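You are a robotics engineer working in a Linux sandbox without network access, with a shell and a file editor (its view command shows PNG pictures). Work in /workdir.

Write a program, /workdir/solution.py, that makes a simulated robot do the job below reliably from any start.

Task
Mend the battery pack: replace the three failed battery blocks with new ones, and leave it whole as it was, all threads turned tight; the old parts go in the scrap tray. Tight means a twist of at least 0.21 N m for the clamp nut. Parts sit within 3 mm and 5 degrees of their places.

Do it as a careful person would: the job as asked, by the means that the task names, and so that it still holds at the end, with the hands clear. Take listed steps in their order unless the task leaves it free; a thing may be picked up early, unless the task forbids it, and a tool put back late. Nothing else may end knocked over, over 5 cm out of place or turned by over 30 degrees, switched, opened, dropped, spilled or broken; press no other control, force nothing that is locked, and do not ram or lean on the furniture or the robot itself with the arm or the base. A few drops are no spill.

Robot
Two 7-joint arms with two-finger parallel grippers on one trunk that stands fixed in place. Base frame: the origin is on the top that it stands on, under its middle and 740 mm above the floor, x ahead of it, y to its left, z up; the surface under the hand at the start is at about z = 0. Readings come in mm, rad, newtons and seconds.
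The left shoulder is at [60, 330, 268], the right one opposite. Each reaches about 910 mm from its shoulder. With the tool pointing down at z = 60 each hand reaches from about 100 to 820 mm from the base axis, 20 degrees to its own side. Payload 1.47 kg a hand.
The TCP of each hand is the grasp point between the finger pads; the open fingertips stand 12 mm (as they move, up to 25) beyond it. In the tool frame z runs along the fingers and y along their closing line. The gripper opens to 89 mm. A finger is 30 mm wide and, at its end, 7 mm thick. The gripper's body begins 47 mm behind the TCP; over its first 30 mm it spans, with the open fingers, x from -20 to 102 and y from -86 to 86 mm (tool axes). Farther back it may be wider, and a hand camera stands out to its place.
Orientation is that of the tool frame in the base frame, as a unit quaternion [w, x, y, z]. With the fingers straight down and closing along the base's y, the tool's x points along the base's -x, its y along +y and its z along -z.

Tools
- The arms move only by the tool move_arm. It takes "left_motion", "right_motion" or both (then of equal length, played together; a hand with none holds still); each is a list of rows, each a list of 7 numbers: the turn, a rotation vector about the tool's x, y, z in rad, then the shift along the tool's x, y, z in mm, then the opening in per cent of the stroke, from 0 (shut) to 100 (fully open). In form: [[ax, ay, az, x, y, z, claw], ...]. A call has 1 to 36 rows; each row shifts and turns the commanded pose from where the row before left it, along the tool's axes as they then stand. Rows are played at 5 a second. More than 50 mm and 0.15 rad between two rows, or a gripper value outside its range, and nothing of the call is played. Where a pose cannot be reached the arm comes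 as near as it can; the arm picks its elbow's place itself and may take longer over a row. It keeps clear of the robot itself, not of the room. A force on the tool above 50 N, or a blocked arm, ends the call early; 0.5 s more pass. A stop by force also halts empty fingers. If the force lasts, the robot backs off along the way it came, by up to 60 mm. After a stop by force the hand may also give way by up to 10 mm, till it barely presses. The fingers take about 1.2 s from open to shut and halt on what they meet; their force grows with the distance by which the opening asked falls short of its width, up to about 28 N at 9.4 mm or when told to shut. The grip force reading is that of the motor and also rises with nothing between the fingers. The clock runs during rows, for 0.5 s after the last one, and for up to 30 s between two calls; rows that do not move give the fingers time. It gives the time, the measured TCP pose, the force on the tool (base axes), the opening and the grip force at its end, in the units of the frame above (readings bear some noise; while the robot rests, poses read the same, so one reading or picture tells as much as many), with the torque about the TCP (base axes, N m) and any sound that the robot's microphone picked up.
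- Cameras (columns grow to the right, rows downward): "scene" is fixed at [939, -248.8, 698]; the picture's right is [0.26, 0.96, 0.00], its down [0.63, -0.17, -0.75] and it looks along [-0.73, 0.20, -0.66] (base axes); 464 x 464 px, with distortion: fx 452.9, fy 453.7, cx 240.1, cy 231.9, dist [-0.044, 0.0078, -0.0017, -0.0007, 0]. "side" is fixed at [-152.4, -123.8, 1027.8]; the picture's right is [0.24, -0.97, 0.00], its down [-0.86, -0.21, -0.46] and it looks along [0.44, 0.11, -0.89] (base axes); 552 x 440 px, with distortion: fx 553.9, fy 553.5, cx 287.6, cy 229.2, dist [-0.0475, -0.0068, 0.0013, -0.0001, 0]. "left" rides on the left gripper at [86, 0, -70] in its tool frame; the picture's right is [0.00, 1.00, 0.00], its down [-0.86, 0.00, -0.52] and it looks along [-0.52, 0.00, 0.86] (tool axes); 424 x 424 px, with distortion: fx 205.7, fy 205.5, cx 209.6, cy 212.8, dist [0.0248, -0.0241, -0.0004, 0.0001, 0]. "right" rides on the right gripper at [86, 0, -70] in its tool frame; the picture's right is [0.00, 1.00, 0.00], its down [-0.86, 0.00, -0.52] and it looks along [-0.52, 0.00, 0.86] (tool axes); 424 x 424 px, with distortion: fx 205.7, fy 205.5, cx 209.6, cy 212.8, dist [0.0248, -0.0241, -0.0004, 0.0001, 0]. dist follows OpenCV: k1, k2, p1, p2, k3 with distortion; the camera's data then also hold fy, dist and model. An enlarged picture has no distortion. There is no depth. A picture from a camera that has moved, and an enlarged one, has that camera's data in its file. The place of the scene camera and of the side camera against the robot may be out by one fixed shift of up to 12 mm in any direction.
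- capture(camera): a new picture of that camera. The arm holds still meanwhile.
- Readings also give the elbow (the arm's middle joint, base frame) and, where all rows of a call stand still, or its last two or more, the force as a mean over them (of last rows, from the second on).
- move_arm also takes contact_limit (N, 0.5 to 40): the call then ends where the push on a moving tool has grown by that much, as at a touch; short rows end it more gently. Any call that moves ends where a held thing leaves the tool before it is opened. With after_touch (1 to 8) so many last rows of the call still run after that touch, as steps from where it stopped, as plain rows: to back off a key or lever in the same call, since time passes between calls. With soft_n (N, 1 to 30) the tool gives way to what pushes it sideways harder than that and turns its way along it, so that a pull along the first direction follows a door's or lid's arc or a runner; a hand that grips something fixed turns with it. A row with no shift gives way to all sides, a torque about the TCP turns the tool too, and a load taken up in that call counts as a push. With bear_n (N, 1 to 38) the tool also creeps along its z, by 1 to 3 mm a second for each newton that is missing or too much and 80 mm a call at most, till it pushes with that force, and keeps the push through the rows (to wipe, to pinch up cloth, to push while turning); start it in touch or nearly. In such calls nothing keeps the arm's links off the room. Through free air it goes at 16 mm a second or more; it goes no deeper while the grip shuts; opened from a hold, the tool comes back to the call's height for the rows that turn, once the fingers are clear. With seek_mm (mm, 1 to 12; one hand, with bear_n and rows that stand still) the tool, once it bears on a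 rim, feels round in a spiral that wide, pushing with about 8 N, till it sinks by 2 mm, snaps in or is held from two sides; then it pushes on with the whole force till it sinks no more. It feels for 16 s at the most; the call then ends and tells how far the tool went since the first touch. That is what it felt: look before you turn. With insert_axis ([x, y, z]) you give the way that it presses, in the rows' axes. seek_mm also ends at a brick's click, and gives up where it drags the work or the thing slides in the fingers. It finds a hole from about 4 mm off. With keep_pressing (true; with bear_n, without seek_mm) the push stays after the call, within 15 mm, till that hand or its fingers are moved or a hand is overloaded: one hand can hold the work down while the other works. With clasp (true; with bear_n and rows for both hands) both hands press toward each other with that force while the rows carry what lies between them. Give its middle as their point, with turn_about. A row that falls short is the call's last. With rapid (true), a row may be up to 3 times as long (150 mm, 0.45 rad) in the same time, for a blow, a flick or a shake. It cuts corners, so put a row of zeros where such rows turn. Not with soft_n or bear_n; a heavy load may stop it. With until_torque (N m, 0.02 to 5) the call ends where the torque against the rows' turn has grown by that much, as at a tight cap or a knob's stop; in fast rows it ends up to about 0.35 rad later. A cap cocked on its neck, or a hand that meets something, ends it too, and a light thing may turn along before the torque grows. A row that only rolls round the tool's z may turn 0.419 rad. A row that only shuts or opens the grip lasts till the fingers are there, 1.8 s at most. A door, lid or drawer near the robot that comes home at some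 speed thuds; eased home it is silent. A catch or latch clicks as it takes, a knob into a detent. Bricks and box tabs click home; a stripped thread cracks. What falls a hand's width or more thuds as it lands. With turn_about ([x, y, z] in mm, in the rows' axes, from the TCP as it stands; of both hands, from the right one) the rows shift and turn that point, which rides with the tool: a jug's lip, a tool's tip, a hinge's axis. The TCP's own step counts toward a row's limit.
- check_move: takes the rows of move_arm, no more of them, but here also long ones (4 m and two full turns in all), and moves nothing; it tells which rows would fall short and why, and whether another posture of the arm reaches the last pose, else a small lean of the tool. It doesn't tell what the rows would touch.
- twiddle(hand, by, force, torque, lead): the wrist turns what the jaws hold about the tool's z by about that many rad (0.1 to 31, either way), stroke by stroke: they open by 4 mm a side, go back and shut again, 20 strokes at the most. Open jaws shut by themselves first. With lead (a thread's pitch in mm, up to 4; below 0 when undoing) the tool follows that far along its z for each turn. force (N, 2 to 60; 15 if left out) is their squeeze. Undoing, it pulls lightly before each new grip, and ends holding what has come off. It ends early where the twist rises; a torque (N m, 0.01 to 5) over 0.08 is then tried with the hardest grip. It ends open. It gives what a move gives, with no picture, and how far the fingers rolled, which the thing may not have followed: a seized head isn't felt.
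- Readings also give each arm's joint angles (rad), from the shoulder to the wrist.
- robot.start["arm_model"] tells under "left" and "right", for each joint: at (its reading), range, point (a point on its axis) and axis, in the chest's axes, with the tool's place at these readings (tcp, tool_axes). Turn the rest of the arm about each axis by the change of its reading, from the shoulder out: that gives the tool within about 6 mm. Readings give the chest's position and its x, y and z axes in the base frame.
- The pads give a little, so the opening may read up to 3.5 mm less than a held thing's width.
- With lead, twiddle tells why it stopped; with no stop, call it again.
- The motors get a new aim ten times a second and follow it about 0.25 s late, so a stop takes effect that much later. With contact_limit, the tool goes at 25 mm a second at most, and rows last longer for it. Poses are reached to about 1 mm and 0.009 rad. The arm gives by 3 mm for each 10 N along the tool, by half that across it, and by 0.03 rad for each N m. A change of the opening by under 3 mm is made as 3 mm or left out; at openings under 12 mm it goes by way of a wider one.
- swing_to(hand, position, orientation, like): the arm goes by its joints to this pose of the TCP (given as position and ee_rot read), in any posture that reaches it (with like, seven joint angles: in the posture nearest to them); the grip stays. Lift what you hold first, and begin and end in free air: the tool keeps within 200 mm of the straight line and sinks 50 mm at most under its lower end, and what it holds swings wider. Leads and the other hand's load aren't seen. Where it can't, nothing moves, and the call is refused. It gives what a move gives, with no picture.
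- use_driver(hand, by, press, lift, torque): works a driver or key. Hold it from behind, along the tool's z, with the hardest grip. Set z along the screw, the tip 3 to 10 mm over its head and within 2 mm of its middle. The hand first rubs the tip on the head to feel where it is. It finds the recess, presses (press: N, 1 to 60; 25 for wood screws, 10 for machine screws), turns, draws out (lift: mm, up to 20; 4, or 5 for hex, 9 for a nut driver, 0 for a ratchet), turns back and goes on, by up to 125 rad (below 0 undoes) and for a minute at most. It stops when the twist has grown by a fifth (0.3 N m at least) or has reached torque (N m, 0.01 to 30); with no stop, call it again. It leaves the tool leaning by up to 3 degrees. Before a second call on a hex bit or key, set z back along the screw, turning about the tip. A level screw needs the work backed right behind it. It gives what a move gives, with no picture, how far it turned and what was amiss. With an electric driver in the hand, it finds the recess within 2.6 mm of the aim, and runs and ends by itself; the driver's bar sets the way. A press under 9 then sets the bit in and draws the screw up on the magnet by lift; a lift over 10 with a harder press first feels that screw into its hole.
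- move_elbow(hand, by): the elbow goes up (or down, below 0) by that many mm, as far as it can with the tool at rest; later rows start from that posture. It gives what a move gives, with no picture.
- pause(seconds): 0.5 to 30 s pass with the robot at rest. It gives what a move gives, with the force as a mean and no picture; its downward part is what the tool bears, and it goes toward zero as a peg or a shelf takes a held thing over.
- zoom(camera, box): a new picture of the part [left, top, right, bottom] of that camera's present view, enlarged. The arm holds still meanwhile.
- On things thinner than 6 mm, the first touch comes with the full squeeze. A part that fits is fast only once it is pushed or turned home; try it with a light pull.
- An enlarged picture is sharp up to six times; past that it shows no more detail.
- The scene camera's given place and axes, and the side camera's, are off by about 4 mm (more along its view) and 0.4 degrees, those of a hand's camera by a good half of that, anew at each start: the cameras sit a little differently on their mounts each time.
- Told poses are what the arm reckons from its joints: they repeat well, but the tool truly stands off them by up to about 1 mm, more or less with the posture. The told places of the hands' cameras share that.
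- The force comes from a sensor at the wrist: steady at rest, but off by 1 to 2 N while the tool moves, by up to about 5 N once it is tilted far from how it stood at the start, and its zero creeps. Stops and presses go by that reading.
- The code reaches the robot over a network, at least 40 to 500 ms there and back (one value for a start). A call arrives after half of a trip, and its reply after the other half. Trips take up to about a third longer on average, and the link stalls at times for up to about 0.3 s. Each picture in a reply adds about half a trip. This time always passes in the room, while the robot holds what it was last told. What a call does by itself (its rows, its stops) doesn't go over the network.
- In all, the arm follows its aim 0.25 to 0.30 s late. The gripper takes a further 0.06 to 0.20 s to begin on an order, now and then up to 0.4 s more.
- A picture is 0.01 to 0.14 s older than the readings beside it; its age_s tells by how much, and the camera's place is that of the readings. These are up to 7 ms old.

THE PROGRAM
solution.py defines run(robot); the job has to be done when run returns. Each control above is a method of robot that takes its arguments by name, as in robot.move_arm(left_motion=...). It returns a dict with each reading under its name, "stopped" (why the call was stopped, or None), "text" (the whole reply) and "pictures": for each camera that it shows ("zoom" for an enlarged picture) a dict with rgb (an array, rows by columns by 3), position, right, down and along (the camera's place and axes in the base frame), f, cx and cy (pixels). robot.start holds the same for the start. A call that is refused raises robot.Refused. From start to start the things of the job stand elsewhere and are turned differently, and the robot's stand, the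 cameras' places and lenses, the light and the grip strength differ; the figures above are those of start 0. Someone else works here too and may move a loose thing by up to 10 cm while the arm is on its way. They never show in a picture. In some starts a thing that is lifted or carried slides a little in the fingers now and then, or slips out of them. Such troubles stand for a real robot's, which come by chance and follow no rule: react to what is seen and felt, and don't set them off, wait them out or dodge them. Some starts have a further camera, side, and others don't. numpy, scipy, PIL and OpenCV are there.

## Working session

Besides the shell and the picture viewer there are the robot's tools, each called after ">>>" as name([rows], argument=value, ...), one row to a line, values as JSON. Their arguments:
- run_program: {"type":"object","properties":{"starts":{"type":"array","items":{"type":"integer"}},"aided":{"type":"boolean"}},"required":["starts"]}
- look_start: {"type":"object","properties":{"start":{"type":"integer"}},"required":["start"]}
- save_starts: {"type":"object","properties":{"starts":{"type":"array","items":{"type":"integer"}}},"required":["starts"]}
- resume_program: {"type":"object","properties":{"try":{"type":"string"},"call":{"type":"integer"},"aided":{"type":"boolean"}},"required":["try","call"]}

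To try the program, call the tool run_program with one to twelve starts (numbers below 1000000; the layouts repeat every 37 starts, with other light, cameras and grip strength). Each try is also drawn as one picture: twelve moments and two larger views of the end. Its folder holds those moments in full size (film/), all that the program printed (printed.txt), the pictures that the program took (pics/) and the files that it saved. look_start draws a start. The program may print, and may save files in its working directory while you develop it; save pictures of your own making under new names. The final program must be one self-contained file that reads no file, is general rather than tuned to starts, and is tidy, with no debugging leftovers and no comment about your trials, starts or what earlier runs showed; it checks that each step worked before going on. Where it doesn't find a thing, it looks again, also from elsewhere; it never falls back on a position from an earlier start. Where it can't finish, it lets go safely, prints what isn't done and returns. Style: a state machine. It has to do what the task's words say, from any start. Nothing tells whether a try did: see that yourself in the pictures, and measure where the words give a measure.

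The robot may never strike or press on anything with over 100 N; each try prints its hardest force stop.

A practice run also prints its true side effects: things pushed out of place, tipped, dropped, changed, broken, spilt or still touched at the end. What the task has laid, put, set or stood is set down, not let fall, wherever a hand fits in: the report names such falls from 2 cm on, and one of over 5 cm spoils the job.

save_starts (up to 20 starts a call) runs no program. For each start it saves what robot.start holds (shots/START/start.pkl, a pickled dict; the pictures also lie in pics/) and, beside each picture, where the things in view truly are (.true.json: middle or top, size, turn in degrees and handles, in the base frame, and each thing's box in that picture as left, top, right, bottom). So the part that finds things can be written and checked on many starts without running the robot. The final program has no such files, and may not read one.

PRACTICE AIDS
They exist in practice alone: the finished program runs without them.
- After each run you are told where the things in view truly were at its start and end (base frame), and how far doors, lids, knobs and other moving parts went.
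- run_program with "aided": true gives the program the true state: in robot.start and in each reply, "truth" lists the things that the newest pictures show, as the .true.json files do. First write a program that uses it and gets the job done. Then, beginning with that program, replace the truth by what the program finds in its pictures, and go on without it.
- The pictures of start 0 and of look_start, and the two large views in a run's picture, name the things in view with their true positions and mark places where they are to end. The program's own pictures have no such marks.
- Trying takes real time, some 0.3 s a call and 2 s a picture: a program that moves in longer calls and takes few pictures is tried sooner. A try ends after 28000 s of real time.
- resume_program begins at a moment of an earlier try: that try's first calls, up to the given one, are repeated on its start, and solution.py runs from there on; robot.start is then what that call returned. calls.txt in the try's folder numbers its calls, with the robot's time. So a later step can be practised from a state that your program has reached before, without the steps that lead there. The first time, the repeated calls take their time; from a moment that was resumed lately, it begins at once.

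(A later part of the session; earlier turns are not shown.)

>>> run_program(starts=[0,1,10], aided=true)

```text
start 0: the program ran to its end; ended at 118 s after 45 calls; force stops 0; side effects: bp nut is still touched; picture: runs/004_start0/film.png
truly, at the start (base frame, mm): battery block middle [201.0, 297.0, 33.0], turned -143.0 degrees; battery block middle [315.0, 53.0, 39.0], turned -90.0 degrees; battery block middle [116.0, 73.0, 33.0], turned 34.0 degrees; battery block middle [315.0, -31.0, 39.0], turned -90.0 degrees; battery block middle [315.0, -73.0, 39.0], turned -90.0 degrees; battery block middle [374.0, 286.0, 33.0], turned -106.0 degrees; clamp bar middle [315.0, -10.0, 80.0], turned -90.0 degrees; red bus bar middle [353.0, -10.0, 84.0], turned -90.0 degrees; black bus bar middle [277.0, -10.0, 84.0], turned -90.0 degrees; clamp nut middle [315.0, 130.0, 91.0], turned -90.0 degrees; clamp nut middle [315.0, -150.0, 91.0], turned -90.0 degrees; failed battery block middle [315.0, 95.0, 39.0], turned -90.0 degrees; failed battery block middle [315.0, 11.0, 39.0], turned -90.0 degrees; failed battery block middle [315.0, -115.0, 39.0], turned -90.0 degrees; scrap tray top [295.0, -340.0, 4.0], turned -90.0 degrees; leaflet middle [556.0, -5.0, 133.0], turned -88.0 degrees
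truly, at the end (base frame, mm): battery block middle [201.0, 297.0, 33.0], turned -143.0 degrees; battery block middle [315.0, 53.0, 39.0], turned -90.0 degrees; battery block middle [116.0, 73.0, 33.0], turned 34.0 degrees; battery block middle [315.0, -31.0, 39.0], turned -90.0 degrees; battery block middle [315.0, -73.0, 39.0], turned -90.0 degrees; battery block middle [374.0, 286.0, 33.0], turned -106.0 degrees; clamp bar middle [315.0, -10.0, 80.0], turned -90.0 degrees; red bus bar middle [353.0, -10.0, 84.0], turned -90.0 degrees; black bus bar middle [277.0, -10.0, 84.0], turned -90.0 degrees; clamp nut middle [315.0, 130.0, 152.0], turned -91.0 degrees; clamp nut middle [315.0, -150.0, 91.0], turned -90.0 degrees; failed battery block middle [315.0, 95.0, 39.0], turned -90.0 degrees; failed battery block middle [315.0, 11.0, 39.0], turned -90.0 degrees; failed battery block middle [315.0, -115.0, 39.0], turned -90.0 degrees; scrap tray top [295.0, -340.0, 4.0], turned -90.0 degrees; battery cradle middle [315.0, -10.0, 43.0], turned -90.0 degrees
[-0.01, 0.15, 0.03] w27.9 g16.4 j[0.328, -0.356, 0.347, 2.697, 0.166, 0.789, 2.112] 
86.0 l ret p[315.3 130.4 124.9] yaw-0.0 dp[0.3  0.4  1.34] dr[ 4. -0. -0.] F[0.0, 0.2, -0.3] T[-0.03, -0.01, 0.01] w37.2 g0.2 j[1.052, -0.365, -0.4, 2.7, -0.195, 0.787, -2.328] 
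88.2 l grip p[315.  130.8 125. ] yaw0.2 dp[0.   0.8  1.44] dr[ 2. -0. -4.] F[0.01, 0.48, 0.06] T[-0.01, -0.01, 0.01] w27.9 g16.4 j[1.051, -0.365, -0.4, 2.7, -0.195, 0.789, -2.325] 
92.6 l stroke7 p[315.1 130.1 126. ] yaw-90.2 dp[0.1 0.1 1.5] dr[ 2.83 -2.83  2.83] F[0.73, -0.15, -0.79] T[0.05, -0.02, 0.03] w27.9 g16.3 j[0.328, -0.356, 0.344, 2.697, 0.171, 0.792, 2.101] 
94.2 l pull p[315.  130.1 126. ] yaw-90.2 dp[ 0.   0.1 -1.5] dr[ 2.83 -2.83  2.83] F[3.82, -2.43, -8.51] T[0.0, -0.08, 0.02] w27.9 g16.0 j[0.328, -0.358, 0.344, 2.697, 0.171, 0.792, 2.1] 
95.2 l back p[315.1 130.1 126. ] yaw-90.2 dp[0.1 0.1 1.5] dr[ 2.83 -2.83  2.83] F[1.5, -0.8, -3.8] T[-0.01, -0.04, 0.01] w27.9 g16.1 j[0.328, -0.358, 0.344, 2.697, 0.171, 0.792, 2.1] 
100.5 l ret p[315.1 130.3 127. ] yaw0.2 dp[0.1 0.3 2.5] dr[ 0. -0. -4.] F[0.2, 0.1, -0.4] T[0.01, 0.01, 0.0] w37.2 g0.1 j[1.058, -0.37, -0.403, 2.697, -0.199, 0.798, -2.32] 
102.8 l grip p[315.1 130.5 127.1] yaw0.2 dp[0.1 0.5 2.6] dr[-2.  0. -4.] F[0.13, 0.35, -0.16] T[0.0, 0.0, 0.0] w27.9 g16.2 j[1.056, -0.368, -0.403, 2.695, -0.199, 0.799, -2.32] 
106.5 l stroke8 p[314.9 130.1 127.2] yaw-89.9 dp[-0.1   0.1   1.76] dr[ 1.41  1.41 -1.41] F[0.11, -0.34, -1.0] T[0.0, -0.02, 0.01] w27.9 g16.7 j[0.297, -0.365, 0.379, 2.695, 0.183, 0.799, 2.096] 
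108.1 l pull p[314.8 130.  130.7] yaw-90.0 dp[-0.2   0.    2.26] dr[ 1.41  4.24 -0.  ] F[0.1, 0.16, -0.91] T[-0.02, 0.03, 0.01] w27.9 g16.1 j[0.298, -0.372, 0.375, 2.69, 0.183, 0.813, 2.094] 
OFF 8
   T clamp nut [315.0, 130.0, 102.0] 179.0 1 [87.0, 117.0]
   T clamp nut [315.0, -150.0, 91.0] -90.0 0 [76.0, 106.0]
   T battery cradle [315.0, -10.0, 43.0] -90.0 0 [0.0, 86.0]
109.8 l go p[314.2 130.4 180.6] yaw-90.0 dp[-0.8   0.4   2.16] dr[ 1.41  4.24 -0.  ] F[0.4, 0.2, -0.8] T[0.0, 0.05, 0.01] w27.9 g16.5 j[0.333, -0.469, 0.318, 2.608, 0.168, 0.993, 2.096] 
117.2 l go p[314.5 130.3 180.6] yaw-0.0 dp[-0.5   0.3   2.16] dr[-0.  6.  0.] F[0.3, 0.1, -1.1] T[0.0, 0.04, 0.01] w27.9 g16.9 j[1.187, -0.504, -0.496, 2.602, -0.271, 1.012, -2.25] 
   T clamp nut [315.0, 130.0, 152.0] -91.0 0 [137.0, 167.0]
   T clamp nut [315.0, -150.0, 91.0] -90.0 0 [76.0, 106.0]
   T battery cradle [315.0, -10.0, 43.0] -90.0 0 [0.0, 86.0]
1798308417.5650985

start 1: the program ran to its end; ended at 96 s after 40 calls; force stops 0; side effects: bp nut is still touched; picture: runs/004_start1/film.png
truly, at the start (base frame, mm): battery block middle [419.0, 282.0, 33.0], turned 151.0 degrees; battery block middle [365.0, 103.0, 39.0], turned -90.0 degrees; battery block middle [275.0, 282.0, 33.0], turned 175.0 degrees; battery block middle [365.0, 19.0, 39.0], turned -90.0 degrees; battery block middle [365.0, -23.0, 39.0], turned -90.0 degrees; battery block middle [326.0, 476.0, 33.0], turned 0.0 degrees; clamp bar middle [365.0, 40.0, 80.0], turned -90.0 degrees; red bus bar middle [403.0, 40.0, 84.0], turned -90.0 degrees; black bus bar middle [327.0, 40.0, 84.0], turned -90.0 degrees; clamp nut middle [365.0, 180.0, 91.0], turned -90.0 degrees; clamp nut middle [365.0, -100.0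, 91.0], turned -90.0 degrees; failed battery block middle [365.0, 145.0, 39.0], turned -90.0 degrees; failed battery block middle [365.0, 61.0, 39.0], turned -90.0 degrees; failed battery block middle [365.0, -65.0, 39.0], turned -90.0 degrees; scrap tray top [345.0, -290.0, 4.0], turned -90.0 degrees; battery cradle middle [365.0, 40.0, 43.0], turned -90.0 degrees
truly, at the end (base frame, mm): battery block middle [419.0, 282.0, 33.0], turned 151.0 degrees; battery block middle [365.0, 103.0, 39.0], turned -90.0 degrees; battery block middle [275.0, 282.0, 33.0], turned 175.0 degrees; battery block middle [365.0, 19.0, 39.0], turned -90.0 degrees; battery block middle [365.0, -23.0, 39.0], turned -90.0 degrees; battery block middle [326.0, 476.0, 33.0], turned 0.0 degrees; clamp bar middle [365.0, 40.0, 80.0], turned -90.0 degrees; red bus bar middle [403.0, 40.0, 84.0], turned -90.0 degrees; black bus bar middle [327.0, 40.0, 84.0], turned -90.0 degrees; clamp nut middle [365.0, 181.0, 150.0], turned 5.0 degrees; clamp nut middle [365.0, -100.0, 91.0], turned -90.0 degrees; failed battery block middle [365.0, 145.0, 39.0], turned -90.0 degrees; failed battery block middle [365.0, 61.0, 39.0], turned -90.0 degrees; failed battery block middle [365.0, -65.0, 39.0], turned -90.0 degrees; scrap tray top [345.0, -290.0, 4.0], turned -90.0 degrees; battery cradle middle [365.0, 40.0, 43.0], turned -90.0 degrees
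.581, -0.279, -0.126, 2.655, -0.049, 0.763, 2.066] 
69.5 l ret p[365.  180.  124.2] yaw-0.0 dp[0.   0.   1.58] dr[ 2. -2.  0.] F[0.4, -0.4, 0.0] T[0.07, 0.06, 0.0] w37.3 g0.1 j[1.367, -0.442, -0.922, 2.632, -0.473, 0.843, -2.321] 
71.5 l grip p[365.  179.9 124.3] yaw-0.0 dp[ 0.   -0.1   1.67] dr[ 2. -2.  0.] F[0.38, -0.37, 0.0] T[0.06, 0.06, 0.0] w28.1 g15.9 j[1.367, -0.442, -0.922, 2.632, -0.473, 0.843, -2.321] 
74.9 l stroke6 p[364.7 179.6 125.2] yaw-89.8 dp[-0.3  -0.4   1.64] dr[ 2.83 -0.   -2.83] F[0.09, -0.45, 0.2] T[0.05, 0.01, 0.0] w28.1 g16.5 j[0.574, -0.279, -0.119, 2.649, -0.045, 0.771, 2.065] 
76.3 l pull p[364.6 179.6 125.2] yaw-89.8 dp[-0.4  -0.4  -1.36] dr[-0.   -2.83 -2.83] F[3.53, -2.18, -7.08] T[0.01, -0.07, 0.01] w28.1 g16.6 j[0.574, -0.281, -0.119, 2.651, -0.045, 0.77, 2.065] 
77.1 l back p[364.7 179.6 125.2] yaw-89.8 dp[-0.3  -0.4   1.64] dr[ 2.83 -0.   -2.83] F[0.2, -0.3, -0.3] T[0.05, 0.02, 0.01] w28.1 g16.7 j[0.574, -0.279, -0.119, 2.649, -0.045, 0.771, 2.065] 
80.7 l ret p[364.8 180.4 125.9] yaw-0.2 dp[-0.2   0.4   2.34] dr[ 6. -0.  4.] F[0.1, -0.4, -0.3] T[0.07, 0.02, 0.01] w37.3 g0.0 j[1.365, -0.45, -0.922, 2.632, -0.471, 0.848, -2.327] 
82.7 l grip p[365.  179.6 125.8] yaw-0.1 dp[ 0.   -0.4   2.24] dr[-2.  0.  2.] F[0.08, -0.6, -0.09] T[0.01, 0.04, 0.01] w28.1 g16.4 j[1.365, -0.443, -0.916, 2.628, -0.471, 0.853, -2.321] 
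86.1 l stroke7 p[364.9 179.7 126.8] yaw-89.8 dp[-0.1 -0.3  2.3] dr[-1.41  1.41 -2.83] F[0.27, 0.12, -0.03] T[0.01, 0.05, 0.0] w28.1 g16.4 j[0.578, -0.286, -0.12, 2.651, -0.052, 0.775, 2.073] 
87.5 l pull p[364.7 179.7 129.6] yaw-89.8 dp[-0.3 -0.3  2.1] dr[-4.24  1.41 -2.83] F[-0.02, -0.21, -0.94] T[0.04, 0.0, 0.01] w28.1 g16.4 j[0.578, -0.293, -0.12, 2.648, -0.052, 0.784, 2.073] 
OFF 7
   T clamp nut [365.0, 180.0, 101.0] -90.0 0 [86.0, 116.0]
   T clamp nut [365.0, -100.0, 91.0] -90.0 0 [76.0, 106.0]
   T battery cradle [365.0, 40.0, 43.0] -90.0 0 [0.0, 86.0]
88.6 l go p[364.9 180.3 180. ] yaw-89.8 dp[-0.1  0.3  2.5] dr[-4.24  1.41 -2.83] F[0.4, -0.2, -0.3] T[0.04, 0.06, 0.01] w28.1 g16.9 j[0.606, -0.391, -0.141, 2.566, -0.068, 0.962, 2.087] 
95.9 l go p[364.7 180.6 179.3] yaw0.5 dp[-0.3  0.6  1.8] dr[ 2. -2. -8.] F[0.3, -0.3, -0.9] T[0.05, 0.04, 0.01] w28.1 g15.6 j[1.464, -0.653, -0.923, 2.536, -0.574, 1.108, -2.201] 
   T clamp nut [365.0, 181.0, 150.0] 5.0 0 [135.0, 165.0]
   T clamp nut [365.0, -100.0, 91.0] -90.0 0 [76.0, 106.0]
   T battery cradle [365.0, 40.0, 43.0] -90.0 0 [0.0, 86.0]
1798308371.2158809

start 10: the program ran to its end; ended at 97 s after 40 calls; force stops 0; side effects: bp nut is still touched; picture: runs/004_start10/film.png
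truly, at the start (base frame, mm): battery block middle [133.0, 215.0, 33.0], turned 156.0 degrees; battery block middle [365.0, 3.0, 39.0], turned -90.0 degrees; battery block middle [206.0, -63.0, 33.0], turned 153.0 degrees; battery block middle [365.0, -81.0, 39.0], turned -90.0 degrees; battery block middle [365.0, -123.0, 39.0], turned -90.0 degrees; battery block middle [360.0, 253.0, 33.0], turned -24.0 degrees; clamp bar middle [365.0, -60.0, 80.0], turned -90.0 degrees; red bus bar middle [403.0, -60.0, 84.0], turned -90.0 degrees; black bus bar middle [327.0, -60.0, 84.0], turned -90.0 degrees; clamp nut middle [365.0, 80.0, 91.0], turned -90.0 degrees; clamp nut middle [365.0, -200.0, 91.0], turned -90.0 degrees; failed battery block middle [365.0, 45.0, 39.0], turned -90.0 degrees; failed battery block middle [365.0, -39.0, 39.0], turned -90.0 degrees; failed battery block middle [365.0, -165.0, 39.0], turned -90.0 degrees; scrap tray top [345.0, -390.0, 4.0], turned -90.0 degrees; leaflet middle [538.0, 31.0, 133.0], turned -89.0 degrees
truly, at the end (base frame, mm): battery block middle [133.0, 215.0, 33.0], turned 156.0 degrees; battery block middle [365.0, 3.0, 39.0], turned -90.0 degrees; battery block middle [206.0, -63.0, 33.0], turned 153.0 degrees; battery block middle [365.0, -81.0, 39.0], turned -90.0 degrees; battery block middle [365.0, -123.0, 39.0], turned -90.0 degrees; battery block middle [360.0, 253.0, 33.0], turned -24.0 degrees; clamp bar middle [365.0, -60.0, 80.0], turned -90.0 degrees; red bus bar middle [403.0, -60.0, 84.0], turned -90.0 degrees; black bus bar middle [327.0, -60.0, 84.0], turned -90.0 degrees; clamp nut middle [365.0, 80.0, 152.0], turned 1.0 degrees; clamp nut middle [365.0, -200.0, 91.0], turned -90.0 degrees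; failed battery block middle [365.0, 45.0, 39.0], turned -90.0 degrees; failed battery block middle [365.0, -39.0, 39.0], turned -90.0 degrees; failed battery block middle [365.0, -165.0, 39.0], turned -90.0 degrees; scrap tray top [345.0, -390.0, 4.0], turned -90.0 degrees; leaflet middle [538.0, 31.0, 133.0], turned -89.0 degrees
7, 0.065, 0.764, 2.213] 
64.4 l back p[365.4  80.8 124.3] yaw-89.7 dp[0.4  0.8  1.67] dr[ 0.    0.   -5.66] F[1.2, 2.7, 0.2] T[-0.04, -0.03, -0.01] w28.1 g21.7 j[0.229, -0.103, 0.456, 2.47, 0.063, 0.766, 2.213] 
68.2 l ret p[365.2  80.7 123.8] yaw-0.2 dp[0.2  0.7  1.17] dr[4. 0. 4.] F[-0.2, 0.6, 0.3] T[-0.09, -0.02, 0.0] w36.7 g0.1 j[0.49, -0.094, 0.192, 2.471, 0.031, 0.761, -2.484] 
70.4 l grip p[364.9  80.6 123.8] yaw0.1 dp[-0.1   0.6   1.17] dr[ 2.  2. -2.] F[-0.48, 1.17, 0.36] T[-0.04, -0.07, 0.0] w28.1 g22.0 j[0.49, -0.094, 0.194, 2.471, 0.03, 0.763, -2.477] 
73.9 l stroke6 p[365.5  81.  124.7] yaw-89.7 dp[0.5  1.   1.14] dr[ 0.    2.83 -5.66] F[1.9, 2.45, 0.02] T[-0.06, -0.05, -0.02] w28.1 g22.2 j[0.222, -0.103, 0.463, 2.466, 0.061, 0.771, 2.215] 
75.4 l pull p[365.4  81.1 124.8] yaw-89.6 dp[ 0.4   1.1  -1.76] dr[-1.41  4.24 -7.07] F[5.12, 0.21, -6.21] T[-0.1, -0.12, 0.0] w28.1 g21.8 j[0.222, -0.103, 0.463, 2.466, 0.061, 0.77, 2.215] 
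76.3 l back p[365.4  81.  124.7] yaw-89.6 dp[0.4  1.   1.14] dr[ 0.    5.65 -7.07] F[2.2, 2.3, 0.0] T[-0.05, -0.05, -0.01] w28.1 g22.1 j[0.222, -0.103, 0.463, 2.466, 0.061, 0.771, 2.217] 
80.1 l ret p[365.8  80.2 125.2] yaw-0.1 dp[0.8  0.2  1.64] dr[ 4. -0.  2.] F[-0.2, 0.4, 0.5] T[-0.06, -0.03, 0.01] w36.7 g0.0 j[0.492, -0.096, 0.192, 2.468, 0.031, 0.764, -2.484] 
82.1 l grip p[365.6  80.5 125. ] yaw-0.0 dp[0.6  0.5  1.44] dr[ 4. -0. -0.] F[-0.23, 0.75, 0.58] T[-0.06, -0.01, 0.01] w28.1 g22.0 j[0.49, -0.096, 0.192, 2.468, 0.03, 0.766, -2.48] 
85.6 l stroke7 p[365.4  80.2 126. ] yaw-90.0 dp[0.4 0.2 1.5] dr[-0.   -2.83 -0.  ] F[-0.22, 0.06, -0.38] T[-0.02, -0.03, 0.0] w28.1 g21.4 j[0.223, -0.106, 0.461, 2.466, 0.07, 0.771, 2.204] 
87.2 l pull p[365.3  80.4 128.9] yaw-90.0 dp[0.3 0.4 1.4] dr[-0.   -2.83 -0.  ] F[-0.76, 0.41, -0.51] T[-0.06, -0.1, 0.0] w28.1 g21.5 j[0.223, -0.113, 0.461, 2.464, 0.073, 0.78, 2.199] 
OFF 7
   T clamp nut [365.0, 80.0, 101.0] -89.0 0 [86.0, 116.0]
   T clamp nut [365.0, -200.0, 91.0] -90.0 0 [76.0, 106.0]
88.5 l go p[364.7  80.6 179.2] yaw-90.0 dp[-0.3  0.6  1.7] dr[-0.   -2.83 -0.  ] F[0.0, 0.5, -0.4] T[-0.06, 0.0, 0.01] w28.1 g21.8 j[0.229, -0.213, 0.442, 2.393, 0.113, 0.944, 2.164] 
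95.8 l go p[365.1  80.6 179.1] yaw0.2 dp[0.1 0.6 1.6] dr[ 4. -2. -4.] F[-0.3, 0.2, -0.5] T[-0.02, -0.04, 0.02] w28.1 g22.0 j[0.663, -0.194, 0.021, 2.398, 0.007, 0.934, -2.459] 
   T clamp nut [365.0, 80.0, 152.0] 1.0 0 [136.0, 167.0]
   T clamp nut [365.0, -200.0, 91.0] -90.0 0 [76.0, 106.0]
1798308379.2207124
```

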